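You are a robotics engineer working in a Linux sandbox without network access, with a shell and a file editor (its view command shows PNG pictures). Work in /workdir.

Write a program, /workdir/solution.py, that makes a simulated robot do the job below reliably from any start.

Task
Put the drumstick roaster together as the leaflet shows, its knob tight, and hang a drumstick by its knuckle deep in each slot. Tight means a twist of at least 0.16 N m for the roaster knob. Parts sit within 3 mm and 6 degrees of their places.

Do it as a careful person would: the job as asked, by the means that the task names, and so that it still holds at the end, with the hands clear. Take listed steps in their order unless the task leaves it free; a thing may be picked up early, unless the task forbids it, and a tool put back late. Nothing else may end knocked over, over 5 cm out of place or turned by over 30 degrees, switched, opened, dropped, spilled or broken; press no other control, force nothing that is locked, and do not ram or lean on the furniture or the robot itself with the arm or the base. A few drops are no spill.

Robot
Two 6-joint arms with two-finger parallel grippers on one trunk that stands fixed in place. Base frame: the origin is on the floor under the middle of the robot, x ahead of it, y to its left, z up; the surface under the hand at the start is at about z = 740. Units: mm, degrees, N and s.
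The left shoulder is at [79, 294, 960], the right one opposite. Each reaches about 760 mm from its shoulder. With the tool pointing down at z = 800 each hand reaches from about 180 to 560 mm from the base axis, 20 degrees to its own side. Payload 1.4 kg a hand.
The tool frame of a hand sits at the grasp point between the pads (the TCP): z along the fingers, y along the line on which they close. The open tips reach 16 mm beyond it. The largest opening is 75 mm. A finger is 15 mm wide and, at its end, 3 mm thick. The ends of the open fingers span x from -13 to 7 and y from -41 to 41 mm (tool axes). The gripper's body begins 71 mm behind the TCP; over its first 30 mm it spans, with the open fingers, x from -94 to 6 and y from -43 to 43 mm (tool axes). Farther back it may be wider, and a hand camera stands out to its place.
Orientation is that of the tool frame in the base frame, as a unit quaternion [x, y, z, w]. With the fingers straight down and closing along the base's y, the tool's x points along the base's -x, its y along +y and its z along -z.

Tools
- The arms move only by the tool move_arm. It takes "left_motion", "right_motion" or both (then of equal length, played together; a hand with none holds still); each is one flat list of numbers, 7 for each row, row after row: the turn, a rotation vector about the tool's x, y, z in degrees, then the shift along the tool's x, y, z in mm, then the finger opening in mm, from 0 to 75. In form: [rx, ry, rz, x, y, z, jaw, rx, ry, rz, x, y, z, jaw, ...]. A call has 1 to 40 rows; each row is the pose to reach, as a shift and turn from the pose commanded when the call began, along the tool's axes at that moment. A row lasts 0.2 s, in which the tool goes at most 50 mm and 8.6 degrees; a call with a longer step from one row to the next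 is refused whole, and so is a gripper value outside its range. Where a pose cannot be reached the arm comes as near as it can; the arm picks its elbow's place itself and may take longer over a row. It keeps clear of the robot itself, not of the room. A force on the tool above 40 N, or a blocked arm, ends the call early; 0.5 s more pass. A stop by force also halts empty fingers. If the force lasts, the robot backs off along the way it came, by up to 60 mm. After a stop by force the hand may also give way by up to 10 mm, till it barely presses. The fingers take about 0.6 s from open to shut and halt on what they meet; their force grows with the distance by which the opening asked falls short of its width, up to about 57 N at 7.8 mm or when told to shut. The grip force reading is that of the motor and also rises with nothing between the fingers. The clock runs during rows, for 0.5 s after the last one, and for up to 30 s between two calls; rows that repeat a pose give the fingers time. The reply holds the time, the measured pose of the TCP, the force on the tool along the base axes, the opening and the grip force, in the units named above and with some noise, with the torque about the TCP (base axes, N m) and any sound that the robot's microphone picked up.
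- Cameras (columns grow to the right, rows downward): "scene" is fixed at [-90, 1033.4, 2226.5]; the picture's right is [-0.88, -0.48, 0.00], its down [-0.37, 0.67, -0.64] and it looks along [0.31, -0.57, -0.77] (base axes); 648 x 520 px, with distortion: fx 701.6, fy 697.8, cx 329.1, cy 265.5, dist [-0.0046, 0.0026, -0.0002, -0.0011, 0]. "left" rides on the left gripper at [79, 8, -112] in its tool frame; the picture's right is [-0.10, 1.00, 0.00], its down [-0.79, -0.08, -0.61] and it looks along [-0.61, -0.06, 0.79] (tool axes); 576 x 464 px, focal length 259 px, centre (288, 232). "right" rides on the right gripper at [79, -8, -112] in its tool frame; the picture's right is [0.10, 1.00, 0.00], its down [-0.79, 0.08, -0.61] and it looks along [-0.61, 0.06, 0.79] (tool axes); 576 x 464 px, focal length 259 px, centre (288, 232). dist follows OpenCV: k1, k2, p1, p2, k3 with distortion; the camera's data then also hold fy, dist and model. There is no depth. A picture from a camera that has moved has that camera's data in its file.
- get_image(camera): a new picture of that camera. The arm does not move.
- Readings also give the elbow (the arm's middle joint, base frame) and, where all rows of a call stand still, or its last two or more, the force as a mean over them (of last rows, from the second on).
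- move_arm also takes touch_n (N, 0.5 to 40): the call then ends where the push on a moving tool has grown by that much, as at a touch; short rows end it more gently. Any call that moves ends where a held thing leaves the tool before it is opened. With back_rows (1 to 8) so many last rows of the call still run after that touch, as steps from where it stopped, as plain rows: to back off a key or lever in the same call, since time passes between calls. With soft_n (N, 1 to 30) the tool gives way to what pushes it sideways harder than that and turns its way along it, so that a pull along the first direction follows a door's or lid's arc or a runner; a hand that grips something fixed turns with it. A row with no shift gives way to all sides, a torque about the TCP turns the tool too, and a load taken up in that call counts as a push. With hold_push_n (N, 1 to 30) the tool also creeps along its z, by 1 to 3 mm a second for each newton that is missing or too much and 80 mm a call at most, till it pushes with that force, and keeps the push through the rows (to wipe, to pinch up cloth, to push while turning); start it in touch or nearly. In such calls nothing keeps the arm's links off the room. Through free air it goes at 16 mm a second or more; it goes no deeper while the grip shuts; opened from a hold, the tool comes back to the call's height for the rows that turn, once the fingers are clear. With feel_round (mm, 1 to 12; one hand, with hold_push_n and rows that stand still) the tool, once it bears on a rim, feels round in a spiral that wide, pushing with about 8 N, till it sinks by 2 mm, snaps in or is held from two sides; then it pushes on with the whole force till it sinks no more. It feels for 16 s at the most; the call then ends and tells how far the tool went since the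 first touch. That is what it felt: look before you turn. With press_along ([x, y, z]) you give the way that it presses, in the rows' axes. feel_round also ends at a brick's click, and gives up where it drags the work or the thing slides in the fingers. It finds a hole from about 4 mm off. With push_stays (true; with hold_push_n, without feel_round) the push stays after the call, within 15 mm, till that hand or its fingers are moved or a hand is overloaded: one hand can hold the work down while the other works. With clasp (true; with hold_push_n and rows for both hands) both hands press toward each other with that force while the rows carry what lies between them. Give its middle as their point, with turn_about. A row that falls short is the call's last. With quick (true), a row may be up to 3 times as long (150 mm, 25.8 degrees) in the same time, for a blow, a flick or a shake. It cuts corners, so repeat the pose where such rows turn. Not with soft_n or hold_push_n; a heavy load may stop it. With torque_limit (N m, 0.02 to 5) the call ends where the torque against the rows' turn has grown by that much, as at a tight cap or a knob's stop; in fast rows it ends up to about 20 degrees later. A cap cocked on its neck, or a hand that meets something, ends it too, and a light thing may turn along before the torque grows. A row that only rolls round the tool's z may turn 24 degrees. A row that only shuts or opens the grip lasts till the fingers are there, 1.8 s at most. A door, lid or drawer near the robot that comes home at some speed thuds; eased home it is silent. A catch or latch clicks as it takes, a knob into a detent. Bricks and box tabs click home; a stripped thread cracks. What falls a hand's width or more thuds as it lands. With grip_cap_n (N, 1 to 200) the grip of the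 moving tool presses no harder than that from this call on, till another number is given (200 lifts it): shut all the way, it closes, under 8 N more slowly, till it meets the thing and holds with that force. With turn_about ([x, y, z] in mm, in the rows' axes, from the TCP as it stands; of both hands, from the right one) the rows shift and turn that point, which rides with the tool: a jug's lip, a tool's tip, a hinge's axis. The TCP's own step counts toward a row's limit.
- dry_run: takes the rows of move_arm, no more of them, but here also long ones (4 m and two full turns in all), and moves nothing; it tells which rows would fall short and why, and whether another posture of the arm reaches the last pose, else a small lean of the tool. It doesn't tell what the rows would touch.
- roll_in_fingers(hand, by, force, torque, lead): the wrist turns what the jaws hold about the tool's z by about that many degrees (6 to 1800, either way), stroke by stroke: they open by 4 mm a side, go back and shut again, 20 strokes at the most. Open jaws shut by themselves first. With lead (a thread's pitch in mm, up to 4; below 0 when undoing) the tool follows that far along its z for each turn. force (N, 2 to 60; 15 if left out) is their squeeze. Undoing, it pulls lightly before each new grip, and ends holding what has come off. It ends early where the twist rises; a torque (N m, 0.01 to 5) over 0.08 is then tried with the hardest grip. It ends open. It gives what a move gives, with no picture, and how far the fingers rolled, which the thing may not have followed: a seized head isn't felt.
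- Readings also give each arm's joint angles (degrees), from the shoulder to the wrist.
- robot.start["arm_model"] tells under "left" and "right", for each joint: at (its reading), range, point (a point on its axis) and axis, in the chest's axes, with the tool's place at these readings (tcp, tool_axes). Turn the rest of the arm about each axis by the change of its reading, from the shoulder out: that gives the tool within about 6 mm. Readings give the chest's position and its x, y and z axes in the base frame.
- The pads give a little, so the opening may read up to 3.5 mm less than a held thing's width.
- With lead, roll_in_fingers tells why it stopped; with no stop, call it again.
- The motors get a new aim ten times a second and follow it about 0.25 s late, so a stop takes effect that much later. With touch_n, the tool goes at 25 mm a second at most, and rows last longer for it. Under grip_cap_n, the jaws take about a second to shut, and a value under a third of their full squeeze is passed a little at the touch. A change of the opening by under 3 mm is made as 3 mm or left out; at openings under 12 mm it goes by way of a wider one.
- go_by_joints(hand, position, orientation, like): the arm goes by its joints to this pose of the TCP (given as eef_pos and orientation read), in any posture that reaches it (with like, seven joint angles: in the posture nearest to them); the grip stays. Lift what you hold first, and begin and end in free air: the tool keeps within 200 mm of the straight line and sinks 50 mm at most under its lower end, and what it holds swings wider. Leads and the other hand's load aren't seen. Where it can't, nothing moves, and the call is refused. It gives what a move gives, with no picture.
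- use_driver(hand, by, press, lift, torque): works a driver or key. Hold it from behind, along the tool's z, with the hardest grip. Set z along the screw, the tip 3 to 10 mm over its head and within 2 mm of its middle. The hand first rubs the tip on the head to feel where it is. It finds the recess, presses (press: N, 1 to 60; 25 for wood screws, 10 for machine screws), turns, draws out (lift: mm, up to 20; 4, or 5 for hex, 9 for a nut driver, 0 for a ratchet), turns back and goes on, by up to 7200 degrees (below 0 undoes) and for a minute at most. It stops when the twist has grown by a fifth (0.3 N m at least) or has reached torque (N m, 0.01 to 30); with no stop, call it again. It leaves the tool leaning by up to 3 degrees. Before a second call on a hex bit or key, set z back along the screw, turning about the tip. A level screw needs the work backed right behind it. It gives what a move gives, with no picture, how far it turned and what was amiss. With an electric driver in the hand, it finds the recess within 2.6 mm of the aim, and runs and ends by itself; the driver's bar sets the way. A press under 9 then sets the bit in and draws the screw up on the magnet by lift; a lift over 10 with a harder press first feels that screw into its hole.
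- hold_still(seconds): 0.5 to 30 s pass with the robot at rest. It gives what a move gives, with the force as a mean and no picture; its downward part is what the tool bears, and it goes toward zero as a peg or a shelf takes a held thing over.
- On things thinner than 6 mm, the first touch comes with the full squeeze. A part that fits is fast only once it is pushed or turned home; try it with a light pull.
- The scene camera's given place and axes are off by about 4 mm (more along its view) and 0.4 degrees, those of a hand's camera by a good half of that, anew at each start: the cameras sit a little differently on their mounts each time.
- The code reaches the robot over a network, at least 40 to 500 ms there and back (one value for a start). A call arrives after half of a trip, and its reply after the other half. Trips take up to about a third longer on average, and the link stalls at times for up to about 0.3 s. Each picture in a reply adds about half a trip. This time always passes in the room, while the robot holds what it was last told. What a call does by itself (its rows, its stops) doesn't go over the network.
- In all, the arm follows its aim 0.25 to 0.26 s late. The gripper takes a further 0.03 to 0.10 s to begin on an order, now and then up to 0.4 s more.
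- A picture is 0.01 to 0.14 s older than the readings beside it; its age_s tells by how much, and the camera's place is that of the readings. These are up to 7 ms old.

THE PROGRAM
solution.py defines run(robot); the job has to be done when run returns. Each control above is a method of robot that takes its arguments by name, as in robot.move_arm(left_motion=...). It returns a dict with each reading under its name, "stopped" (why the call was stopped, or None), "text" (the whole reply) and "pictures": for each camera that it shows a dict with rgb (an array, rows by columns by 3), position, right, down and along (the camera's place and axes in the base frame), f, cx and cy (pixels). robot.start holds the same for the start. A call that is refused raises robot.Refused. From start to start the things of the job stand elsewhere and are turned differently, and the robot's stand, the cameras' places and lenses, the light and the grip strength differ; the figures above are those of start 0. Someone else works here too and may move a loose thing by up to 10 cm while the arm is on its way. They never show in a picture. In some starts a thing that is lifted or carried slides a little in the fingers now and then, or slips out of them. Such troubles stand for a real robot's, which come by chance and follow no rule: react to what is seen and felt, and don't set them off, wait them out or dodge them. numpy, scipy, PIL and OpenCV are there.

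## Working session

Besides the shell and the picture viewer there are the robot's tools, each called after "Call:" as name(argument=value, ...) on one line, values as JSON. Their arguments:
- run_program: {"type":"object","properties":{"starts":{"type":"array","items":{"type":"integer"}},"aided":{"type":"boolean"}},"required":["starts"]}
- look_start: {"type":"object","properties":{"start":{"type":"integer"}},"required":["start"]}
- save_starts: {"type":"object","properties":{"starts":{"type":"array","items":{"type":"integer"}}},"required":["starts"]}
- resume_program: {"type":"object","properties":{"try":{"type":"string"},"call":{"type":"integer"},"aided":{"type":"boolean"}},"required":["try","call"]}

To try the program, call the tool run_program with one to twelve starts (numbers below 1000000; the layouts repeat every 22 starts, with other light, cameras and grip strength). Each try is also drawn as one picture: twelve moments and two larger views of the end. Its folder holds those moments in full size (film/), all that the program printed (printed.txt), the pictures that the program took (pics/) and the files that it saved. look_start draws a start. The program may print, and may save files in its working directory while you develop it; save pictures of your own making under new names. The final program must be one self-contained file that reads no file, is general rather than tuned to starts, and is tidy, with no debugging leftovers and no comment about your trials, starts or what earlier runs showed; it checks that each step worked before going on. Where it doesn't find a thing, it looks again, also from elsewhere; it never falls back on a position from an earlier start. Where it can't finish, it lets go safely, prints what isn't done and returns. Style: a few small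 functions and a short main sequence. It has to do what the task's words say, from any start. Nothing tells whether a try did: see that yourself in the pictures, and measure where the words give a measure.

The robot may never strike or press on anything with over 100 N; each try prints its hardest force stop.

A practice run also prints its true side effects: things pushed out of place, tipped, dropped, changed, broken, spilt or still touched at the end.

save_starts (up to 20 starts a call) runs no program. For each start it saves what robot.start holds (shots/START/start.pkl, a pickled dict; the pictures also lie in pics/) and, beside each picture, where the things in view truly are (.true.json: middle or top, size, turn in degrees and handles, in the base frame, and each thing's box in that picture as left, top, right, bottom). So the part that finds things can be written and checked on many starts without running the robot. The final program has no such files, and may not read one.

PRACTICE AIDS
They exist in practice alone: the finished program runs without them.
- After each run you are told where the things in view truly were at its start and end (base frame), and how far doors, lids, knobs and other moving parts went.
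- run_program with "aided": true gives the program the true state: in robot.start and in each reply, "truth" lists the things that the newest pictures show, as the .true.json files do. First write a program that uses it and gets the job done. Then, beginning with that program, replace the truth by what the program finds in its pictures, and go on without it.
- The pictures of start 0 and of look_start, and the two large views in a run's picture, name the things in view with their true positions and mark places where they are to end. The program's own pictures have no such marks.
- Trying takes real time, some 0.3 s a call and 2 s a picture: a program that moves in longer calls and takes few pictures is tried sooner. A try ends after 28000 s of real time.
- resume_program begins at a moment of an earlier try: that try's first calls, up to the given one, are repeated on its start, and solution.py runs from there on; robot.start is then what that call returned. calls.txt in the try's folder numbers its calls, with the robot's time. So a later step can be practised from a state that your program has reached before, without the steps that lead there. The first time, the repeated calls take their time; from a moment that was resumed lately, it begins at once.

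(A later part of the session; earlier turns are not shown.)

```bash
cd /workdir && cat src/a_base.py src/b_shapes.py src/c_parts.py src/d_kin.py
```

```text
"""Put the drumstick roaster together and hang a drumstick in each of its slots.

The arms first calibrate themselves on their own pictures. Parts are then found
by fitting their shapes to the edges in the pictures of the hand cameras.
Units: mm, degrees, N. A pose is a 4 x 4 matrix in the base frame.
"""
import contextlib
import functools
import itertools

import cv2
import numpy as np
from scipy.linalg import block_diag
from scipy.ndimage import gaussian_filter1d, maximum_filter
from scipy.sparse import coo_matrix
from scipy.sparse.csgraph import connected_components, dijkstra
from scipy.spatial import ConvexHull
from scipy.spatial.distance import cdist
from scipy.spatial.transform import Rotation

TABLE = 740.0
UP = np.array([0.0, 0.0, 1.0])
RAD = np.pi / 180
CROSS = np.cross(np.eye(3), np.eye(3)[:, None]).reshape(3, 9)
norm = np.linalg.norm


class Trouble(Exception):
    """A step did not work."""


# ---------------------------------------------------------------- geometry

def turn(vector):
    """The matrices of rotation vectors."""
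    cross = cross_matrix(np.asarray(vector, float) * RAD)
    angle = norm(vector, axis=-1)[..., None, None] / 180
    return np.eye(3) + np.sinc(angle) * cross + 0.5 * np.sinc(angle / 2) ** 2 * cross @ cross


def spin(angle):
    return turn(np.multiply.outer(angle, UP))


def turn_vector(matrix):
    return Rotation.from_matrix(matrix[..., :3, :3]).as_rotvec() / RAD


def pose(place=(0, 0, 0), axes=np.eye(3)):
    matrix = np.zeros(np.broadcast_shapes(np.shape(place)[:-1], np.shape(axes)[:-2]) + (4, 4))
    matrix[..., :3, :3], matrix[..., :3, 3], matrix[..., 3, 3] = axes, place, 1
    return matrix


def inverse(matrix):
    return np.linalg.inv(matrix)


def apply(matrix, points):
    shift = matrix[..., None, :3, 3] if matrix.ndim > 2 else matrix[:3, 3]
    return np.asarray(points, float) @ matrix[..., :3, :3].swapaxes(-1, -2) + shift


def moved(matrix, shift=(0, 0, 0), rotation=(0, 0, 0)):
    """The pose shifted, and turned about its own origin, along the base axes."""
    return pose(matrix[..., :3, 3] + shift, turn(rotation) @ matrix[..., :3, :3])


def about(point, axes):
    """The change of pose that turns things so about the point."""
    return pose(point, axes) @ pose(-point)


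def difference(first, second):
    """The shift and turn that `moved` needs to bring the first pose to the second."""
    return np.r_[second[:3, 3] - first[:3, 3], turn_vector(second[:3, :3] @ first[:3, :3].T)]


def between(first, second, shares):
    """The poses at these shares of the straight way from one pose to another."""
    steps = np.multiply.outer(shares, difference(first, second))
    return moved(first, steps[..., :3], steps[..., 3:])


def unit(vectors):
    return vectors / np.maximum(norm(vectors, axis=-1, keepdims=True), 1e-9)


def heading(vector):
    return np.arctan2(vector[1], vector[0]) / RAD


def level(angle):
    """The level unit vector with this heading."""
    angle = np.asarray(angle) * RAD
    return np.stack([np.cos(angle), np.sin(angle), 0 * angle], -1)


def wrap(angle, period=360):
    return (angle + period / 2) % period - period / 2


def tilt(matrix):
    return np.arccos(np.clip(matrix[2, 2], -1, 1)) / RAD


def aim(pitch, yaw, roll=0):
    """Tool axes: fingers down, raised by `pitch` toward the heading `yaw`, rolled about them."""
    return spin(yaw) @ turn(np.multiply.outer(180 - pitch, (0, 1, 0))) @ spin(roll)


def cross_matrix(vectors):
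    return (vectors @ CROSS).reshape(vectors.shape + (3,))


# ---------------------------------------------------------------- shapes

class Outline:
    """A closed polygon with a table of signed distances."""
    CELL = 0.25

    def __init__(self, corners):
        self.corners = np.array(corners, float)
        self.low = self.corners.min(0) - 12
        self.last = ((self.corners.max(0) + 12 - self.low) / self.CELL).astype(int)
        mask = np.zeros(self.last[::-1] + 1, np.uint8)
        cv2.fillPoly(mask, [np.int32((self.corners - self.low) / self.CELL * 16)], 1, shift=4)
        outside, inside = (cv2.distanceTransform(m, cv2.DIST_L2, 0) for m in (1 - mask, mask))
        self.table = (outside - np.maximum(inside - 1, 0)) * self.CELL
        self.sides = np.roll(self.corners, -1, 0) - self.corners
        self.sharp = (unit(self.sides) * unit(np.roll(self.sides, 1, 0))).sum(1) < 0.85

    def distance(self, flat):
        cells = (flat - self.low) / self.CELL
        near = np.clip(cells, 0, self.last)
        index = (near + 0.5).astype(int)
        value, beyond = self.table[index[:, 1], index[:, 0]], norm(cells - near, axis=1) * self.CELL
        return np.where(beyond > 0, np.hypot(value, beyond), value)


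def line_samples(start, end, spacing):
    count = max(1, round(norm(end - start) / spacing))
    points = start + np.outer((np.arange(count) + 0.5) / count, end - start)
    return np.hstack([points, np.tile(unit(end - start), (count, 1))])


class Turned(Outline):
    """A solid of revolution about z; its outline is given as (radius, z)."""

    def solid_distance(self, points):
        return self.distance(np.c_[np.hypot(points[:, 0], points[:, 1]), points[:, 2]])

    def edges(self, eye, spacing):
        """Rows of point and direction: the rims, and the outline as seen from the eye."""
        for (radius, z), sharp, *sides in zip(self.corners, self.sharp, np.roll(self.sides, 1, 0), self.sides):
            out = level(np.linspace(0, 360, max(10, int(6.3 * radius / spacing)), endpoint=False))
            before, after = (side[1] * (out @ eye - radius) - side[0] * (eye[2] - z) for side in sides)
            out = out[(sharp | (before * after < 0)) & (radius > 0)]
            yield np.hstack([radius * out + z * UP, out[:, [1, 0, 2]] * (-1, 1, 0)])
        for start, side in zip(self.corners, self.sides):
            if abs(side[1]) < 1.5 or min(start[0], start[0] + side[0]) <= 0:
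                continue
            cosine = (start[0] + (eye[2] - start[1]) * side[0] / side[1]) / max(norm(eye[:2]), 1e-6)
            for sign in (-1, 1) if abs(cosine) < 1 else ():
                out = level(heading(eye) + sign * np.arccos(cosine) / RAD)
                yield line_samples(*(r * out + z * UP for r, z in (start, start + side)), spacing)


class Prism(Outline):
    """An outline in x and y, drawn out between two heights."""

    def __init__(self, corners, bottom, top):
        super().__init__(corners)
        self.bottom, self.top = bottom, top

    def solid_distance(self, points):
        flat = self.distance(points[:, :2])
        high = np.maximum(self.bottom - points[:, 2], points[:, 2] - self.top)
        return np.where((flat > 0) & (high > 0), np.hypot(flat, high), np.maximum(flat, high))

    def edges(self, eye, spacing):
        for start, side, sharp in zip(self.corners, self.sides, self.sharp):
            for z in (self.bottom, self.top):
                yield line_samples(np.r_[start, z], np.r_[start + side, z], spacing)
            if sharp and self.top - self.bottom > 6:
                yield line_samples(np.r_[start, self.bottom], np.r_[start, self.top], spacing)


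class Frame(Prism):
    """Four walls round a square or oblong hole."""

    def __init__(self, outer, inner, bottom, top, ratio=1):
        super().__init__(square(outer, outer * ratio), bottom, top)
        self.hole = Prism(square(inner, inner * ratio), bottom, top)

    def distance(self, flat):
        return np.maximum(super().distance(flat), -self.hole.distance(flat))

    def edges(self, eye, spacing):
        yield from super().edges(eye, spacing)
        yield from self.hole.edges(eye, spacing)


class Hull:
    """The convex hull of some corners; `lines` pairs the corners that edges join."""

    def __init__(self, corners, lines=()):
        self.corners, self.lines = np.array(corners, float), lines
        self.planes = np.unique(ConvexHull(self.corners).equations.round(4), axis=0)

    def solid_distance(self, points):
        return (points @ self.planes[:, :3].T + self.planes[:, 3]).max(1)

    def edges(self, eye, spacing):
        for first, second in self.lines:
            yield line_samples(self.corners[first], self.corners[second], spacing)


def square(size, depth=None, x=0):
    return np.array([(-1, -1), (1, -1), (1, 1), (-1, 1)]) * (size / 2, (depth or size) / 2) + (x, 0)


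def block(low, high):
    return Hull(list(itertools.product(*zip(low, high))))


class Shape:
    """The solids of one thing, within a cylinder of this radius between two heights."""

    def __init__(self, name, radius, height, *solids, bottom=0, mass=0):
        self.name, self.radius, self.height, self.solids, self.mass = name, radius, height, solids, mass
        self.middle, self.templates = UP * (height + bottom) / 2, {}
        self.reach, self.small = np.hypot(radius, (height - bottom) / 2), radius < 40

    def distance(self, points):
        return np.min([solid.solid_distance(points) for solid in self.solids], axis=0)

    def skin(self):
        """Points all over the surface."""
        eyes = 1e4 * level(np.arange(0, 360, 45))
        points = np.vstack([e[:, :3] for eye in eyes for solid in self.solids for e in solid.edges(eye, 6)])
        return points[np.unique(np.floor(points / 7), axis=0, return_index=True)[1]]


class Body:
    """A shape at a pose."""

    def __init__(self, shape, where):
        self.shape, self.pose, self.support = shape, where, 0

    @property
    def place(self):
        return self.pose[:3, 3]

    @property
    def middle(self):
        return apply(self.pose, self.shape.middle)

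    def distance(self, points):
        return self.shape.distance((points - self.place) @ self.pose[:3, :3])

    def edges(self, eye, spacing):
        local = apply(inverse(self.pose), eye)
        rows = np.vstack([e for solid in self.shape.solids for e in solid.edges(local, spacing)])
        return apply(self.pose, rows[:, :3]), rows[:, 3:] @ self.pose[:3, :3].T


def in_sight(points, eye, bodies):
    """Which points the eye sees past the bodies."""
    length = norm(eye - points, axis=1)
    rays, seen = unit(eye - points), np.ones(len(points), bool)
    for body in bodies:
        along = ((body.middle - points) * rays).sum(1)
        aside = norm(points + rays * np.clip(along, 0, length)[:, None] - body.middle, axis=1)
        live = np.flatnonzero(seen & (aside < body.shape.reach))
        gone = np.maximum(along[live] - body.shape.reach, 0.8)
        while len(live):
            gap = body.distance(points[live] + rays[live] * gone[:, None])
            seen[live[gap < -0.3]] = False
            gone = gone + np.maximum(gap, np.minimum(0.6 + 0.05 * gone, 2))
            more = (gap >= -0.3) & (gone < np.minimum(along[live] + body.shape.reach, length[live]))
            live, gone = live[more], gone[more]
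    return seen


# ---------------------------------------------------------------- the things of the job

SLOTS = 8


def wheel_outline():
    half = [(59.7, 7.5), (81.3, 7.5), (86.2, 11.8), (84.1, 22.5)]
    slot = [(x, -y) for x, y in half[::-1]] + half + [87 * level(22.5)[:2]]
    return np.vstack([np.array(slot) @ turn(UP * 45 * k)[:2, :2].T for k in range(8)])


PAN = Shape("roaster pan", 130, 36,
            Turned([(-9, 0), (98, 0), (105, 20), (100, 20), (93, 4), (-9, 4)]),
            Prism(square(24, 42, 116), 14, 19), Prism(square(24, 42, -116), 14, 19), Frame(27.2, 19.2, 4, 35))
POST = Shape("roaster post", 17, 181, Prism(square(14.85), 0, 164.2),
             Turned([(-9, 28.2), (17, 28.2), (17, 32), (-9, 32)]),
             Turned([(-9, 160), (3.4, 160), (3.4, 181), (-9, 181)]), mass=0.27)
CUP = Shape("smoke cup", 28, 32, Turned(
    [(11.5, 0), (28, 0), (28, 32), (24.9, 32), (24.9, 19), (14.9, 19), (14.9, 23.5), (11.5, 23.5)]), mass=0.12)
LID = Shape("smoke cup lid", 29, 21, Turned(
    [(11.5, 0), (24.6, 0), (24.6, 6.5), (29, 6.5), (29, 9), (17, 9), (17, 21), (11.5, 21)]), mass=0.06)
TUBE = Shape("spacer tube", 15.5, 70, Turned([(11.55, 0), (15.45, 0), (15.45, 70), (11.55, 70)]), mass=0.1)
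WHEEL = Shape("slotted wheel", 87, 18, Prism(wheel_outline(), 0, 4), Frame(31.7, 16.3, 4, 18), mass=0.45)
KNOB = Shape("roaster knob", 19, 26, Turned(
    [(-9, 0), (12.7, 0), (12.7, 8.2), (18.6, 8.2), (18.7, 20), (14.5, 23.2), (9, 25.3), (4, 26), (-9, 26)]), mass=0.02)
DRUMSTICK = Shape("drumstick", 22.5, 122, Turned(
    [(-9, 0), (4, 0.3), (12, 3), (17.2, 9), (21, 18), (22.3, 28), (22.3, 38), (19.3, 52), (14, 66), (8.9, 78), (6.7, 86),
     (6, 100), (6.9, 102.2), (9.8, 105), (11.6, 108.4), (11.9, 112), (10.8, 115.8), (8.5, 118.8), (5, 121), (-9, 122)]), mass=0.1)
HOLDER = Shape("post holder", 64, 38, Prism(square(90), 0, 8), Frame(42.7, 19.5, 8, 38))
REST = Shape("wheel rest", 57, 12, Turned([(-9, 0), (55, 0), (55, 11), (-9, 11)]))
TRAY = Shape("tray", 209, 12, Frame(300, 290, 0, 12, 290 / 300))
LEAFLET = Shape("leaflet", 225, 260, Hull(
    [(x, y, z) for y in (-200, 200) for x, z in ((-98, 0), (58, 260), (100, 0))], [(0, 1), (3, 4), (0, 3), (1, 4)]))
TRUNK = Body(Shape("trunk", 600, 900, block((-200, -500, 0), (150, 500, 170)), block((-200, -130, 0), (120, 130, 900))),
             pose(TABLE * UP))

# Cuts through a finger from its tip back: z, its thickness, and the x of its edge away from the camera.
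FINGER = np.array([(14.1, 2.2, -6.8), (-0.4, 5.3, -17.9), (-15.9, 8.6, -28.5), (-34, 16.9, -39.2), (-51.4, 23.7, -52), (-66, 24, -85)])


def finger_corners(side, opening, cuts=FINGER):
    """For each cut: the finger's corners on its pad, then those on its back."""
    return np.array([[(x, side * (opening / 2 + y), z) for y in (0, thick) for x in (6.45, far)] for z, thick, far in cuts])


def gripper(opening):
    fingers = [finger_corners(side, opening) for side in (1, -1)]
    return Shape("gripper", 130, 16, *[Hull(f[:3].reshape(-1, 3), [(2, 10), (1, 5), (5, 9)]) for f in fingers],
                 *[Hull(f[2:5].reshape(-1, 3), [(2, 6), (6, 10), (1, 5)]) for f in fingers],
                 *[Hull(f[4:].reshape(-1, 3)) for f in fingers],
                 block((-94, -50, -101), (9, 50, -60)), block((-80, -45, -200), (0, 45, -101)), bottom=-200)


def hand_balls(opening):
    """Rows of centre and radius that outline the hand with its camera, in the tool's frame."""
    heights = np.r_[15.5, 10:-70:-9]
    cuts = np.c_[heights, *[np.interp(-heights, -FINGER[:, 0], FINGER[:, k]) for k in (1, 2)]]
    corners = np.array([finger_corners(side, opening, cuts) for side in (1, -1)]).reshape(-1, 2, 3)
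    fingers = np.linspace(corners[:, 0], corners[:, 1], 4).reshape(-1, 3)
    rail = np.array(list(itertools.product(np.linspace(-86, -2, 6), np.linspace(-40, 40, 5), (-75, -93), [8])))
    rest = [(-44, 0, -125, 36), (-44, 0, -165, 36), (85, 0, -120, 23), (15, 0, -135, 14), (35, 0, -130, 14), (55, 0, -125, 14)]
    return np.vstack([np.c_[fingers, np.zeros(len(fingers))], rail, rest])


COARSE_HAND = np.array([(-5, 0, -12, 52), (-42, 0, -75, 75), (-44, 0, -150, 45), (75, 0, -120, 35), (20, 0, -130, 20)])


# ---------------------------------------------------------------- kinematics

# From each joint to the next and on to the TCP, with the upper arm upright and the rest stretched ahead.
LINKS = np.array([(20, 0, 0), (0, 0, 264), (245, 0, 60), (74, 0, 0), (0, 0, 0), (166.3, 0, -44)])
JOINT_AXES = [2, 1, 1, 1, 2, 0]
TOOL_AXES = np.array([(0, 0, 1), (0, 1, 0), (-1, 0, 0)])
LIMITS = np.array([(-120, 120), (-88, 118), (-69, 85), (-88, 88), (-88, 88), (-118, 118)])
LINK_MASSES = np.array([1.4, 1.0, 0.45, 0.4, 0.65])
# What makes an arm differ from its readings, as (mean, spread): the joints' zeros, their
# give per N m, their play under gravity, and the shift and turn of the camera on its mount.
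ARM_ERRORS = np.array([(0, 1.5), (0, 0.5), (0, 0.5), (0, 2.5), (0, 2), (0, 3),
                       (0, 0.001), (0.05, 0.02), (0.05, 0.03), (0.45, 0.3), (0.7, 0.4), (0.5, 0.1),
                       (0, 0.001), (0, 0.02), (0, 0.02), (0.1, 0.05), (0.1, 0.1), (0.25, 0.15),
                       (0, 1.9), (0, 1.9), (0, 1.9), (0, 0.2), (0, 0.2), (0, 0.2)])
SWING_PLAY = 0.13


def picture_pose(picture):
    axes = np.c_[picture["right"], picture["down"], picture["along"]]
    return pose(picture["position"], Rotation.from_matrix(axes).as_matrix())


def read_pose(reply, side):
    return pose(reply[side + "_eef_pos"], Rotation.from_quat(reply[side + "_orientation"]).as_matrix())


def joint_room(angles):
    """How far the joints are from the nearest limit; below zero where the pose is out of reach."""
    return np.minimum(angles - LIMITS[:, 0], LIMITS[:, 1] - angles).min(-1)


class Chain:
    """An arm's joints: where its readings put the tool, and where the tool truly is."""

    def __init__(self, start, side):
        chest = pose(start["chest position"], np.array(start["chest axes"]).T)
        first, second = apply(chest, start["arm_model"][side]["point"][:2])
        self.base = np.r_[first[:2], second[2]]
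        self.mount = inverse(read_pose(start, side)) @ picture_pose(start["pictures"][side])
        self.errors, self.spreads = ARM_ERRORS.T.copy()
        self.expected, self.frame = self.errors.copy(), np.eye(4)

    def forward(self, angles):
        """The tool's pose, and a point and the direction of each joint's axis."""
        axes, points, directions = np.eye(3), [self.base + 0 * angles[..., :3]], []
        for k, (link, axis) in enumerate(zip(LINKS, JOINT_AXES)):
            axes = axes @ turn(angles[..., k, None] * np.eye(3)[axis])
            directions.append(axes[..., axis])
            points.append(points[-1] + axes @ link)
        points, directions = np.stack(points, -2), np.stack(directions, -2) @ self.frame[:3, :3].T
        return self.frame @ pose(points[..., 6, :], axes @ TOOL_AXES), apply(self.frame, points[..., :6, :]), directions

    def as_read(self, angles):
        return inverse(self.frame) @ self.forward(angles)[0]

    def from_read(self, tool):
        return self.solve(self.frame @ tool)

    def solve(self, tool):
        """The joint angles for poses of the tool; beyond their limits where it is out of reach."""
        tool = inverse(self.frame) @ tool
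        axes = tool[..., :3, :3] @ TOOL_AXES.T
        wrist = tool[..., :3, 3] - axes @ LINKS[5] - self.base
        swing = np.arctan2(wrist[..., 1], wrist[..., 0])
        rest = turn(-swing[..., None] / RAD * UP) @ axes
        pitch = np.arctan2(-rest[..., 2, 0], rest[..., 0, 0])
        out = np.hypot(wrist[..., 0], wrist[..., 1]) - LINKS[0, 0] - LINKS[3, 0] * np.cos(pitch)
        up = wrist[..., 2] + LINKS[3, 0] * np.sin(pitch)
        upper, fore = norm(LINKS[1:3], axis=1)
        cosine = (out ** 2 + up ** 2 - upper ** 2 - fore ** 2) / (2 * upper * fore)
        fold = np.arccos(np.clip(cosine, -1, 1))
        shoulder = np.arctan2(out, up) - np.arctan2(fore * np.sin(fold), upper + fore * np.cos(fold))
        elbow = fold - np.arctan2(LINKS[2, 0], LINKS[2, 2])
        return np.stack([swing, shoulder, elbow, pitch - shoulder - elbow, np.arcsin(np.clip(rest[..., 1, 0], -1, 1)),
                         np.arctan2(-rest[..., 1, 2], rest[..., 1, 1])], -1) / RAD

    def slopes(self, angles, point):
        """How a point on the tool shifts, and the tool turns, with each joint."""
        _, points, axes = self.forward(angles)
        return np.hstack([np.cross(axes, point - points) * RAD, axes]).T

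    def error_terms(self, angles, load):
        """What each joint's zero, give and play get multiplied by, with `load` kg in the hand."""
        tool, points, axes = self.forward(angles)
        centres = [points[1:3].mean(0), points[2:4].mean(0), points[4], apply(tool, (-44, 0, -131))]
        centres, masses = np.array(centres + [apply(tool, (-40, 0, -80)), tool[:3, 3]]), np.r_[LINK_MASSES, load]
        carried = np.triu(np.ones((6, 6)), -1) * masses
        moments = carried @ centres - carried.sum(1)[:, None] * points
        torques = (np.cross(moments, -UP) * axes).sum(1) * 9.81e-3
        return np.array([np.ones(6), torques, np.tanh(torques / 0.05)])

    def bend(self, angles, load):
        """By how much the true joint angles exceed the read ones."""
        return (self.errors[:18].reshape(3, 6) * self.error_terms(angles, load)).sum(0)

    def camera(self, tool):
        return tool @ self.mount @ pose(self.errors[18:21], turn(self.errors[21:]))
```

```bash
cd /workdir && cat src/e_view.py src/f_fit.py
```

```text
# ---------------------------------------------------------------- pictures

TINTS = np.float32([(1, 0), (-1, -1), (0, 1)])


class View:
    """A hand camera's picture and the pose that it was taken from."""

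    def __init__(self, picture, chain, angles, swing, opening, load=0):
        self.rgb, self.focal = picture["rgb"], picture["f"]
        self.centre = np.array([picture["cx"], picture["cy"]]) - 0.5
        self.chain, self.angles, self.load, self.gripper = chain, angles, load, gripper(opening)
        self.slack = np.r_[-SWING_PLAY * swing, np.zeros(5)]
        self.spread = VIEW_SPREAD
        self.from_readings()

    def from_readings(self):
        self.true_angles = self.angles + self.chain.bend(self.angles, self.load) + self.slack
        self.pose = self.chain.camera(self.chain.forward(self.true_angles)[0])

    @property
    def eye(self):
        return self.pose[:3, 3]

    @property
    def hand(self):
        return Body(self.gripper, self.pose @ inverse(self.chain.camera(np.eye(4))))

    def project(self, points):
        local = (points - self.eye) @ self.pose[:3, :3]
        return local[..., :2] / np.maximum(local[..., 2:], 1e-3) * self.focal + self.centre

    def rays(self, pixels):
        return unit(np.c_[(pixels - self.centre) / self.focal, np.ones(len(pixels))]) @ self.pose[:3, :3].T

    def slopes(self, points):
        """How the points' pixels change as the points move."""
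        local = (points - self.eye) @ self.pose[:3, :3]
        flat = np.concatenate([np.tile(np.eye(2), (len(local), 1, 1)), -local[:, :2, None] / local[:, 2:, None]], 2)
        return flat @ self.pose[:3, :3].T * (self.focal / local[:, 2, None, None])

    def inside(self, pixels, margin=3):
        return ((pixels > margin) & (pixels < np.array(self.rgb.shape[1::-1]) - 1 - margin)).all(-1)

    def free_mask(self):
        """The pixels that the hand doesn't cover."""
        mask, hand = np.ones(self.rgb.shape[:2], np.uint8), self.hand
        for solid in hand.shape.solids:
            corners = apply(hand.pose, np.maximum(solid.corners, (-999, -999, -140)))
            cv2.fillConvexPoly(mask, cv2.convexHull(np.int32(np.clip(self.project(corners), -4000, 4000))), 0)
        return cv2.erode(mask, np.ones((9, 9)), borderValue=0)

    def logs(self):
        return cv2.GaussianBlur(np.log(self.rgb.astype(np.float32) + 14), (0, 0), 0.6)

    def table_tint(self):
        tints = self.logs[::2, ::2] @ TINTS
        green = (tints < -0.1).all(2) & (abs(tints[..., 0] - tints[..., 1]) < 0.25)
        return np.float32(np.median(tints[green], axis=0) if green.sum() > 500 else (-0.3, -0.3))

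    def tints(self, logs):
        """The redness and blueness of colours, as compared with the green table."""
        return np.moveaxis(logs @ TINTS - self.table_tint, -1, 0)

    def field(self):
        """For each pixel: its edge's strength along the doubled direction, whether it is free, stands out, is meat, is table."""
        channels = self.logs @ np.float32([(1 / 3, 0.35, 0.2), (1 / 3, -0.35, 0.2), (1 / 3, 0, -0.4)])
        dx, dy = (cv2.Sobel(channels, cv2.CV_32F, k, 1 - k, scale=1 / 8) for k in (1, 0))
        xx, yy, xy = (cv2.GaussianBlur((a * b).sum(2), (0, 0), 1.2) for a, b in ((dx, dx), (dy, dy), (dx, dy)))
        free, power = self.free_mask(), xx + yy + 0.025 ** 2
        red, blue = self.tints(cv2.GaussianBlur(self.logs, (0, 0), 1))
        odd = cv2.dilate(np.uint8((red > 0.15) | (power > 0.04 ** 2)), np.ones((7, 7)))
        meat, table = (red > 0.45) & (red - blue > 0.4), np.hypot(red, blue) < 0.17
        return np.float32(np.dstack([(xx - yy) / power, 2 * xy / power, 1 + 0 * xx, odd, meat, table]) * free[..., None])


def lookup(image, pixels):
    """The image's values at pixels of any layout."""
    flat = np.float32(pixels).reshape(-1, 2)
    padded = np.resize(flat, (len(flat) // 1024 + 1, 1024, 2))
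    values = cv2.remap(image, padded, None, cv2.INTER_LINEAR, borderMode=cv2.BORDER_REPLICATE)
    return values.reshape(-1, *image.shape[2:])[:len(flat)].reshape(pixels.shape[:-1] + image.shape[2:])


def twist_slopes(slopes, arms):
    """Slopes by a point's shift, widened to slopes by a shift and turn about a centre `arms` away."""
    return np.concatenate([slopes, -slopes @ cross_matrix(arms) * RAD], -1)


# ---------------------------------------------------------------- self-calibration

def find_features(view):
    sift = cv2.SIFT_create(contrastThreshold=0.012, enable_precise_upscale=True)
    keys, words = sift.detectAndCompute(cv2.cvtColor(view.rgb, cv2.COLOR_RGB2GRAY), view.free_mask())
    pixels = np.array([key.pt for key in keys]).reshape(-1, 2)
    words = np.zeros((0, 128), np.float32) if words is None else words
    return pixels, np.sqrt(words / words.sum(1, keepdims=True)), np.array([key.size for key in keys])


def match_features(views, features, tolerance):
    """Index pairs of features that look alike and whose rays pass within the tolerance (radians)."""
    firsts = np.cumsum([0] + [len(f[0]) for f in features])
    for i, j in itertools.combinations(range(len(views)), 2):
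        if norm(views[i].eye - views[j].eye) < 15 or min(len(features[k][0]) for k in (i, j)) < 10:
            continue
        rays, others = (views[k].rays(features[k][0]) for k in (i, j))
        apart = abs(unit(np.cross(rays, views[j].eye - views[i].eye)) @ others.T)
        alike = features[i][1] @ features[j][1].T * (apart < max(tolerance, 0.03))
        rows, best = np.arange(len(rays)), alike.argmax(1)
        second, first = np.partition(alike, -2, axis=1)[:, -2:].T
        good = (alike.argmax(0)[best] == rows) & (1 - first < 0.55 * (1 - second)) & (first > 0.9)
        rows = rows[good & (apart[rows, best] < tolerance)]
        if tolerance > 0.03 and len(rows) > 10:
            flat = [(features[k][0][r] - views[k].centre) / views[k].focal for k, r in ((i, rows), (j, best[rows]))]
            agree = cv2.findEssentialMat(*flat, np.eye(3), cv2.RANSAC, 0.999, 1 / views[i].focal)[1]
            rows = rows[:0] if agree is None else rows[agree.ravel() > 0]
        if len(rows) > 10:
            yield np.c_[firsts[i] + rows, firsts[j] + best[rows]]


def find_landmarks(views, features, tolerance):
    """Points seen in several views: their places, and view, point, pixel and spread of each sighting."""
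    pairs = np.vstack([np.zeros((0, 2), int), *match_features(views, features, tolerance)])
    view = np.repeat(np.arange(len(views)), [len(f[0]) for f in features])
    pixels, sizes = (np.concatenate([f[k] for f in features]) for k in (0, 2))
    point = connected_components(coo_matrix((np.ones(len(pairs)), pairs.T), (len(view),) * 2), False)[1]
    eyes = np.array([v.eye for v in views])[view]
    rays = np.vstack([v.rays(f[0]) for v, f in zip(views, features)])
    across = np.eye(3) - rays[:, :, None] * rays[:, None]
    places = np.linalg.solve(sum_by(point, across) + 1e-9 * np.eye(3), sum_by(point, across @ eyes[:, :, None]))[..., 0]
    depth = ((places[point] - eyes) * rays).sum(1)
    astray = (depth < 150) | (norm(unit(places[point] - eyes) - rays, axis=1) > 2 * tolerance)
    good = (np.bincount(point) >= 3) & (np.bincount(point, astray) == 0)
    keep = good[point]
    return places[good], view[keep], np.cumsum(good)[point[keep]] - 1, pixels[keep], 0.2 + 0.04 * sizes[keep]


def sum_by(index, values, count=None):
    sums = np.zeros((count or index.max() + 1,) + values.shape[1:])
    np.add.at(sums, index, values)
    return sums


def camera_slopes(view):
    """How the camera shifts and turns with each of the arm's errors."""
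    by_joint = view.chain.slopes(view.true_angles, view.eye)
    terms = view.chain.error_terms(view.angles, view.load)
    return np.hstack([by_joint * term for term in terms] + [block_diag(*[view.pose[:3, :3]] * 2)])


def adjust(views, chains, landmarks, blur):
    """Bundle adjustment of the arms' errors, a small own error of each view, and the landmarks."""
    places, view, point, pixels, spread = landmarks
    count, size = len(views), len(ARM_ERRORS)
    spreads = np.concatenate([chain.spreads for chain in chains] + [view.spread for view in views])
    own = np.zeros((count, 6))
    for step in range(10):
        gaps, slopes = np.zeros((len(view), 2, 1)), np.zeros((len(view), 2, 6))
        mixing = np.hstack([np.zeros((6 * count, size * len(chains))), np.eye(6 * count)])
        for k, v in enumerate(views):
            v.from_readings()
            v.pose, seen, first = moved(v.pose, own[k, :3], own[k, 3:]), places[point[view == k]], size * chains.index(v.chain)
            gaps[view == k, :, 0] = v.project(seen) - pixels[view == k]
            slopes[view == k] = -twist_slopes(v.slopes(seen), seen - v.eye)
            mixing[6 * k:6 * k + 6, first:first + size] = camera_slopes(v)
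        scale = 2 * spread + blur * 0.5 ** step
        weighted = slopes.transpose(0, 2, 1) / (spread ** 2 * (1 + (gaps ** 2).sum((1, 2)) / scale ** 2))[:, None, None]
        blocks, pulls = weighted @ slopes, weighted @ gaps
        loose = np.linalg.inv(sum_by(point, blocks[:, :3, :3]) + 1e-7 * np.eye(3))
        links = sum_by(point * count + view, -blocks[:, :, :3], len(places) * count).reshape(len(places), -1, 3)
        point_pulls = sum_by(point, -pulls[:, :3])
        stiff = block_diag(*sum_by(view, blocks, count)) - np.tensordot(links @ loose, links, ([0, 2], [0, 2]))
        pull = sum_by(view, pulls, count).ravel() - (links @ loose @ point_pulls).sum(0).ravel()
        state = np.concatenate([chain.errors - chain.expected for chain in chains] + [own.ravel()])
        change = -np.linalg.solve(mixing.T @ stiff @ mixing + np.diag(spreads ** -2.0), mixing.T @ pull + state / spreads ** 2)
        places -= (loose @ (point_pulls + (mixing @ change @ links)[..., None]))[..., 0]
        own += change[size * len(chains):].reshape(-1, 6)
        for k, chain in enumerate(chains):
            chain.errors += change[size * k:size * k + size]


def calibrate(views):
    """Work out the arms' errors from overlapping pictures; gives the landmarks."""
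    features, chains = [find_features(view) for view in views], list(dict.fromkeys(v.chain for v in views))
    for tolerance in (0.15, 0.02, 0.006):
        landmarks = find_landmarks(views, features, tolerance)
        if len(landmarks[0]) < 30:
            break
        adjust(views, chains, landmarks, 100 * tolerance)
    return landmarks[0]


# ---------------------------------------------------------------- fitting shapes to pictures

VIEW_SPREAD = np.repeat([0.5, 0.1], 3)
HUES = np.array([(0.75, 0, -0.75), (0.85, 0, -0.6), (0.9, -0.9, 0), (0.65, 0.2, -0.15)])   # how meat, and last bone, stand out
DICE = np.random.default_rng(1)


class Trace:
    """The edges that a view should show of a body, and the contrast found across each."""
    STEP = 0.5

    def __init__(self, view, body, scenery, reach):
        points, directions = body.edges(view.eye, max(1.5, 3 * norm(view.eye - body.middle) / view.focal))
        keep = view.inside(view.project(points))
        if body.shape.name != "fingers":
            keep[keep] = in_sight(points[keep], view.eye, [body, view.hand] + [b for b in scenery if b is not body])
        self.view, self.points = view, points[keep]
        self.pixels, slopes = view.project(self.points), view.slopes(self.points)
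        along = unit((slopes @ directions[keep, :, None])[..., 0])
        self.normals = along[:, ::-1] * (1, -1)
        across = self.normals[:, None] @ slopes
        self.by_body = twist_slopes(across, self.points - body.place)[:, 0]
        self.by_view = -twist_slopes(across, self.points - view.eye)[:, 0]
        self.offsets = np.arange(-reach, reach + 0.1, self.STEP)
        wider = np.arange(-reach - 0.5, reach + 0.6, self.STEP)[:, None]
        strip = self.pixels[:, None] + wider * self.normals[:, None]
        colours = sum(lookup(view.logs, strip + shift * along[:, None]) for shift in (-1.3, 0, 1.3)) / 3
        change = colours[:, 2:] - colours[:, :-2]
        if body.shape is DRUMSTICK:
            inward = np.subtract(*(body.distance(self.points + k * unit(across[:, 0])) for k in (-1.5, 1.5)))
            rises = change @ HUES.T * np.sign(inward)[:, None, None]
            rises[(self.points - body.place) @ body.pose[:3, 2] < 86, :, -1] = 0
            self.contrast, fineness = rises.max(2, initial=0), view.focal / norm(view.eye - body.middle)
            self.leeway, self.weight = max(1.1, 0.8 * fineness), min(0.2 / fineness ** 2, 1)
        else:
            off_table = maximum_filter(view.tints(colours[:, 1:-1])[0], (1, 9)) if len(colours) else 0
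            self.contrast = np.hypot(change.mean(2), 0.7 * change.std(2)) * np.clip(off_table / 0.1 - 0.4, 0.1, 1)
            self.leeway, self.weight = 0.7, 1
        self.strength = self.contrast ** 2 / (self.contrast ** 2 + 0.035 ** 2)

    def nearest(self, expected, width):
        """The offset and the strength of the best edge near each expected offset."""
        inner, rows = self.contrast[:, 1:-1], np.arange(len(self.contrast))
        peaks = (inner >= self.contrast[:, :-2]) & (inner > self.contrast[:, 2:])
        worth = peaks * np.sqrt(inner) * np.exp(-0.5 * ((self.offsets[1:-1] - expected[:, None]) / width) ** 2)
        best = worth.argmax(1) + 1
        before, top, after = (self.contrast[rows, best + k] for k in (-1, 0, 1))
        fine = np.clip((after - before) / np.maximum(4 * top - 2 * (before + after), 1e-6), -0.5, 0.5)
        return self.offsets[best] + fine * self.STEP, self.strength[rows, best] * peaks.any(1)

    def support(self):
        """For each point, how well an edge in the picture bears it out."""
        offset, strength = self.nearest(np.zeros(len(self.points)), 1)
        return strength * np.exp(-0.5 * (offset / self.leeway) ** 2)


def search(body, views, scenery, spread):
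    """Move the body, within the spread (a 6 x 6 root), to where its edges meet the most contrast."""
    nearest = min(norm(v.eye - body.middle) / v.focal for v in views)
    wander = norm(spread[:3], 2) + norm(spread[3:], 2) * RAD * body.shape.reach
    traces = [Trace(v, body, scenery, int(np.clip(2.5 * wander / nearest, 4, 40))) for v in views]
    slopes = np.vstack([t.by_body for t in traces]) @ spread / Trace.STEP
    if len(slopes) < 10:
        return
    some = DICE.permutation(len(slopes))[:400]
    strength, slopes = np.vstack([np.sqrt(t.strength * np.minimum(t.contrast / 0.15, 1)) for t in traces])[some], slopes[some]
    width, size = strength.shape[1], max(np.median(norm(slopes, axis=1)), 1)
    tries = np.vstack([np.zeros(6), DICE.normal(size=(3000, 6)) * 1.2])
    for blur in np.geomspace(max(size / 4, 1.5), 1, 5):
        table = gaussian_filter1d(strength, blur) - 0.7 * gaussian_filter1d(strength, 4 * blur + 4)
        table[:, [0, -1]] = 0
        index = np.clip(np.float32(tries) @ np.float32(slopes.T) + width / 2, 0, width - 1).astype(np.int32)
        scores = table.ravel()[index + np.arange(len(slopes)) * width].mean(1) - 0.002 * (tries ** 2).sum(1)
        best = tries[np.argsort(-scores)[:30]]
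        shape = np.linalg.cholesky(np.linalg.inv(slopes.T @ slopes / len(slopes) / blur ** 2 + 4 * np.eye(6)))
        tries = np.vstack([best, np.repeat(best, 40, 0) + 0.6 * DICE.normal(size=(1200, 6)) @ shape.T])
    change = spread @ best[0]
    body.pose = moved(body.pose, change[:3], change[3:])


def refine(bodies, views, scenery, priors):
    """Fit the bodies, and a small own error of each view, to the edges nearest to them."""
    origins, count = [v.pose for v in views], len(bodies)
    things, means = [*bodies, *views], [mean for mean, _ in priors] + origins
    trust = block_diag(*[np.linalg.inv(root @ root.T) for _, root in priors], *[np.diag(v.spread ** -2.0) for v in views])
    for widths in ((2, 1.6, 1.3), (1.2, 1, 0.9, 0.8)):
        traces, slopes = [], []
        for (i, body), (j, view) in itertools.product(enumerate(bodies), enumerate(views, count)):
            traces.append(Trace(view, body, scenery + bodies, 5))
            slopes.append(np.zeros((len(traces[-1].points), 6 * len(things))))
            slopes[-1][:, 6 * i:6 * i + 6], slopes[-1][:, 6 * j:6 * j + 6] = traces[-1].by_body, traces[-1].by_view
        state = np.concatenate([difference(mean, thing.pose) for mean, thing in zip(means, things)])
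        change, stacked = np.zeros(len(state)), np.vstack(slopes)
        worth = np.concatenate([np.full(len(t.points), t.weight) for t in traces])
        for width in widths:
            offsets, strengths = np.hstack([t.nearest(s @ change, width) for t, s in zip(traces, slopes)])
            weights = worth * strengths / (1 + ((offsets - stacked @ change) / (0.5 * width)) ** 2) ** 2
            stiffness = stacked.T * weights @ stacked + trust
            change = np.linalg.solve(stiffness, stacked.T * weights @ offsets - trust @ state)
        for thing, step in zip(things, change.reshape(-1, 6)):
            thing.pose = moved(thing.pose, step[:3], step[3:])
    for body in bodies:
        support = np.concatenate([Trace(v, body, scenery + bodies, 3).support() for v in views])
        body.support = support.sum() / (len(support) + 10)
    for view, origin in zip(views, origins):
        view.fitted, view.pose = view.pose, origin


def calibrate_mount(views):
    """Work out where a camera sits on its hand, from the fingers in its pictures."""
    chain, shifts = views[0].chain, []
    for view in views:
        hand, root = view.hand, np.diag([1.9, 1.9, 1.9, 0.1, 0.1, 0.1])
        fingers = Body(Shape("fingers", 60, 16, *hand.shape.solids[:4], bottom=-50), hand.pose)
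        search(fingers, [view], [], root)
        refine([fingers], [view], [], [(hand.pose, root)])
        seen = inverse(fingers.pose) @ view.fitted
        shifts.append((inverse(chain.mount) @ seen)[:3, 3])
    chain.errors[18:21] = chain.expected[18:21] = np.median(shifts, axis=0)
    chain.spreads[18:21] = 0.4
```

```bash
cd /workdir && cat src/g_arm.py src/h_cell.py
```

```text
# ---------------------------------------------------------------- an arm

OPEN = 75
FRICTION = np.array([0.2, 0.8, 0.6, 0.42, 0.32, 0.27])   # by how much a joint must be overcommanded to start it
DROOP = np.array([0, -0.08, -0.22, 0.08, 0.08, 0])
SOFTNESS = np.array([0.7, 0.7, 0.7, 5, 5, 5])            # how far it yields to each N m


class Arm:
    """Moves an arm to true poses, making up for its errors and for the friction in its joints."""

    def __init__(self, robot, side):
        self.robot, self.side, self.chain = robot, side, Chain(robot.start, side)
        self.outward = np.sign(self.chain.base[1])
        self.command, self.opening = read_pose(robot.start, side), OPEN
        self.droop, self.drag = DROOP, np.zeros(6)
        self.held, self.hold, self.load = None, None, 0
        self.note(robot.start)

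    @property
    def angles(self):
        return self.read + self.chain.bend(self.read, self.load) - np.eye(6)[0] * SWING_PLAY * self.drag

    @property
    def tool(self):
        return self.chain.forward(self.angles)[0]

    @property
    def hand(self):
        return Body(gripper(self.width), self.tool)

    def note(self, reply):
        self.read = self.chain.from_read(read_pose(reply, self.side))
        self.width, self.force = reply[self.side + "_grip_width"], np.array(reply[self.side + "_wrist_force"])
        self.torque = np.array(reply[self.side + "_torque"])
        if self.held:
            self.held.pose = self.tool @ self.hold

    def send(self, commands, **options):
        """Play commanded poses, one to a row, or to more rows where the step is too long."""
        pairs = list(zip([self.command, *commands], commands))
        counts = [int(max(norm(difference(*pair).reshape(2, 3), axis=1) / (49, 8.4))) + 1 for pair in pairs]
        commands = np.vstack([between(*pair, np.arange(1, count + 1) / count) for pair, count in zip(pairs, counts)])
        for first in range(0, len(commands), 40):
            steps = inverse(self.command) @ commands[first:first + 40]
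            rows = np.c_[turn_vector(steps), steps[:, :3, 3], np.full(len(steps), self.opening)]
            reply = self.robot.move_arm(**{self.side + "_motion": rows.round(4).ravel().tolist()}, **options)
            self.note(reply)
            if reply["stopped"] or "out of reach" in reply["text"]:
                log('STOP', reply["stopped"], [l for l in reply["text"].split("\n") if "out of reach" in l])
                self.anchor(bool(reply["stopped"]))
                raise Trouble(f"the {self.side} arm was stopped: {reply['stopped'] or 'out of reach'}")
            self.command = commands[first:first + 40][-1]

    def anchor(self, done):
        """Make the pose that the arm has the commanded one, after a call that ended somewhere on its way."""
        self.command = self.chain.as_read(self.read)
        if not done:
            with contextlib.suppress(self.robot.Refused):
                self.note(self.robot.go_by_joints(hand=self.side, position=self.command[:3, 3].tolist(),
                                                  orientation=Rotation.from_matrix(self.command[:3, :3]).as_quat().tolist()))

    def command_for(self, angles):
        """The joint angles to command, friction aside, for these true ones."""
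        carried = self.chain.error_terms(angles, self.load)[1] - self.chain.error_terms(angles, 0)[1] if self.load else 0
        return angles - self.chain.bend(angles - self.chain.errors[:6], self.load) + self.droop - SOFTNESS * carried

    def play(self, path, **options):
        """Go through true joint angles, one set to a row."""
        commands, last = [], self.angles
        for angles in path:
            self.drag = np.where(abs(angles - last) > 0.015, np.sign(angles - last), self.drag)
            last = np.where(abs(angles - last) > 0.015, angles, last)
            commands.append(self.command_for(angles) + (0.6 * FRICTION + np.eye(6)[0] * SWING_PLAY) * self.drag)
        self.send(self.chain.as_read(np.clip(commands + commands[-1:], *LIMITS.T)), **options)

    def shiver(self, path, sizes, **options):
        """Go through true joint angles with a shiver of these sizes, which frees the joints of their friction."""
        shiver = np.outer(sizes * (-1.0) ** np.arange(len(sizes)), FRICTION * (1, 1, -1, 1, 1, 1))
        commands = np.array([self.command_for(angles) for angles in path]) + shiver
        self.drag = np.zeros(6)
        self.send(self.chain.as_read(np.clip(commands, *LIMITS.T)), **options)

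    def follow(self, corners, pace=30, **options):
        """Go by way of these joint angles, at `pace` mm a row, easing in and out."""
        corners = np.vstack([self.angles, corners])
        fine = np.vstack([np.linspace(a, b, 12, endpoint=False) for a, b in zip(corners, corners[1:])] + [corners[-1]])
        tools = self.chain.forward(fine)[0]
        turns = norm(turn_vector(inverse(tools[:-1]) @ tools[1:]), axis=1)
        way = np.r_[0, np.cumsum(np.maximum(norm(np.diff(tools[:, :3, 3], axis=0), axis=1) / pace, turns / min(6, pace / 2)) + 1e-6)]
        count = int(way[-1] + min(way[-1], 2)) + 1
        steps = np.minimum(np.minimum(np.arange(count, 0, -1), np.arange(1, count + 1)), 3)
        marks = np.cumsum(steps) / steps.sum() * way[-1]
        self.play(np.array([np.interp(marks, way, column) for column in fine.T]).T, **options)

    def solve(self, tools):
        angles = self.chain.solve(tools)
        if np.min(joint_room(angles - self.chain.errors[:6])) < 0.5:
            raise Trouble(f"a pose is beyond the {self.side} arm's reach")
        return angles

    def slide(self, *tools, pace=12, **options):
        """Go through these poses of the tool in straight lines."""
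        stops = [self.tool, *tools]
        self.follow(self.solve(np.vstack([between(a, b, np.arange(1, 7) / 6) for a, b in zip(stops, stops[1:])])), pace, **options)

    def settle(self, tool, size=4, within=(1, 2), tries=3):
        """Go to a pose nearby, till the tool is within so much of it sideways and in height."""
        angles, sizes = self.solve(tool), np.r_[np.geomspace(size, 1, int(2.3 * size)), 0]
        if norm(difference(self.tool, tool)) > 7:
            self.slide(tool)
        for _ in range(tries):
            self.shiver([angles] * len(sizes), sizes)
            gap = difference(self.tool, tool)
            if norm(gap[:2]) < within[0] and abs(gap[2]) < within[1]:
                break
            self.droop = self.droop + 0.75 * (angles - self.angles)

    def grip(self, opening, force=200):
        self.opening = opening
        self.send(self.command[None], grip_cap_n=force)

    def look(self):
        picture = self.robot.get_image(camera=self.side)["pictures"][self.side]
        self.read = self.chain.from_read(picture_pose(picture) @ inverse(self.chain.mount))
        if self.held:
            self.held.pose = self.tool @ self.hold
        return View(picture, self.chain, self.read, self.drag[0], self.width, self.load)

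    def balls(self, angles, opening=None, coarse=False):
        """Centres and radii of balls that outline the arm, for each set of joint angles."""
        tools, joints, axes = self.chain.forward(angles)
        hand = COARSE_HAND if coarse else hand_balls(self.width if opening is None else opening)
        links = np.concatenate([np.linspace(joints[:, k], joints[:, k + 1], 6, axis=1) for k in (1, 2, 3)]
                               + [joints[:, 4:5] + 45 * axes[:, 4:5]], 1)[:, 3:]
        return np.concatenate([apply(tools, hand[:, :3]), links], 1), np.r_[hand[:, 3], np.full(links.shape[1], 42)]


# ---------------------------------------------------------------- the work place

def gaps_to(bodies, centres, radii, most=40, table=True):
    """The least gap between the balls and the bodies or the table, for each set of centres."""
    gaps = np.minimum(centres[..., 2] - TABLE * table - radii, most)
    radii = np.broadcast_to(radii, gaps.shape)
    for body in bodies:
        near = ((centres - body.middle) ** 2).sum(-1) < (body.shape.reach + most + radii) ** 2
        if near.any():
            gaps[near] = np.minimum(gaps[near], body.distance(centres[near]) - radii[near])
    return gaps.min(-1)


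def shortened(way, clear):
    """The corners of a way after its first, without those that can be cut."""
    if len(way) < 2:
        return way[:0]
    skip = next(k for k in range(len(way) - 1, 0, -1) if k == 1 or clear(way[0], way[k]))
    return np.vstack([way[skip], shortened(way[skip:], clear)])


class Cell:
    """The two arms and what is known of the things around them."""

    def __init__(self, robot):
        self.arms = self.left, self.right = Arm(robot, "left"), Arm(robot, "right")
        self.things, self.built, self.tight = [], [], False
        self.scan, self.surveys = None, 0

    def other(self, arm):
        return self.left if arm is self.right else self.right

    def all(self, shape):
        return [thing for thing in self.things if thing.shape is shape]

    def missing(self, shape):
        return max((SLOTS if shape is DRUMSTICK else 1) - len(self.all(shape)), 0)

    def the(self, shape):
        if not self.all(shape):
            raise Trouble(f"the {shape.name} is nowhere to be seen")
        return self.all(shape)[0]

    def scenery(self, *but):
        return [thing for thing in self.things if thing not in but]

    def room(self, arm, angles, opening=None, but=()):
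        """How far the arm stays from the things, for each set of joint angles."""
        return np.concatenate([gaps_to(self.scenery(*but) + [TRUNK], *arm.balls(some, opening))
                               for some in np.array_split(angles, len(angles) // 1500 + 1)])

    def apart(self, arm, angles, others=()):
        """How far the arm stays from the other one, as that stands and at these joint angles of its own."""
        other = self.other(arm)
        (centres, radii), (balls, widths) = arm.balls(angles, coarse=True), other.balls(np.array([other.angles, *others]), coarse=True)
        return np.min([(norm(centres[:, :, None] - b, axis=-1) - radii[:, None] - widths).min((1, 2)) for b in balls], axis=0) - 15

    def clearance(self, arm, angles):
        """How far the arm, with what it carries, stays from the things and the other arm."""
        gaps, other = [self.room(arm, angles, but=[arm.held]), self.apart(arm, angles)], self.other(arm)
        if arm.held:
            skin = apply(arm.chain.forward(angles)[0] @ arm.hold, arm.held.shape.skin)
            gaps.append(gaps_to(self.scenery(arm.held) + [TRUNK, other.hand], skin, 0))
        return np.min(gaps, axis=0)

    def route(self, arm, goal, margin=18):
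        """Joint angles to go by, so as to reach the goal clear of everything."""
        ends = np.array([arm.angles, goal])
        end_tools, end_gaps = arm.chain.forward(ends)[0], self.clearance(arm, ends)

        def clear(first, second):
            angles = np.linspace(first, second, int(abs(second - first).max() / 1.5) + 2)
            gone = norm(arm.chain.forward(angles)[0][:, None, :3, 3] - end_tools[:, :3, 3], axis=-1)
            return np.all(self.clearance(arm, angles) >= np.minimum(margin, (end_gaps - 1 + 0.15 * gone).min(1)))

        if clear(*ends):
            return ends[1:]
        for count, stray in ((300, 0), (800, 4), (1600, 10)):
            shares = DICE.choice([0, 1, 0.25, 0.5, 0.75], count, p=[0.3, 0.3, 0.1, 0.2, 0.1])[:, None]
            tools = arm.chain.forward(ends[0] + shares * (ends[1] - ends[0]))[0]
            shifts = (DICE.normal(size=(count, 3)) * (60, 60, 50) + (-25, 0, 70)) * DICE.uniform(0.3, 1.8 + stray / 10, (count, 1))
            nodes = arm.chain.solve(moved(tools, shifts)) + stray * DICE.normal(size=(count, 6)) * DICE.uniform(size=(count, 1))
            nodes = nodes[joint_room(nodes - arm.chain.errors[:6]) > 3]
            nodes = np.vstack([ends, nodes[self.clearance(arm, nodes) > margin + 3]])
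            costs, checked = cdist(*[nodes * (1.5, 1.5, 1.5, 0.7, 0.5, 0.4)] * 2) ** 2 + 50, set()
            for _ in range(count // 8):
                before, order = dijkstra(costs, indices=0, return_predecessors=True)[1], [1]
                while before[order[0]] >= 0:
                    order.insert(0, before[order[0]])
                if order[0] != 0:
                    break
                for a, b in zip(order, order[1:]):
                    if (a, b) not in checked and not clear(nodes[a], nodes[b]):
                        costs[a, b] = costs[b, a] = 0
                        break
                    checked.add((a, b))
                else:
                    return shortened(nodes[order], clear)
        raise Trouble(f"there is no clear way for the {arm.side} arm")

    def go(self, arm, tool, pace=30):
        """Bring the tool to a pose; the other arm makes way if need be."""
        goal, other = arm.solve(tool), self.other(arm)
        if not other.held and self.apart(arm, np.linspace(arm.angles, goal, 10)[1:]).min() < 15:
            other.follow(self.route(other, other.solve(parked(other))))
        arm.follow(self.route(arm, goal), pace)


def station(arm, swing, radius, height, pitch, yaw=0, roll=0):
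    """A pose of the tool about the arm's shoulder; angles count outward."""
    swing, yaw, roll = arm.outward * np.array([swing, yaw, roll])
    return pose(arm.chain.base * (1, 1, 0) + radius * level(swing) + (TABLE + height) * UP, aim(pitch, swing + yaw, roll))


def parked(arm):
    return station(arm, 40, 300, 260, 20)
```

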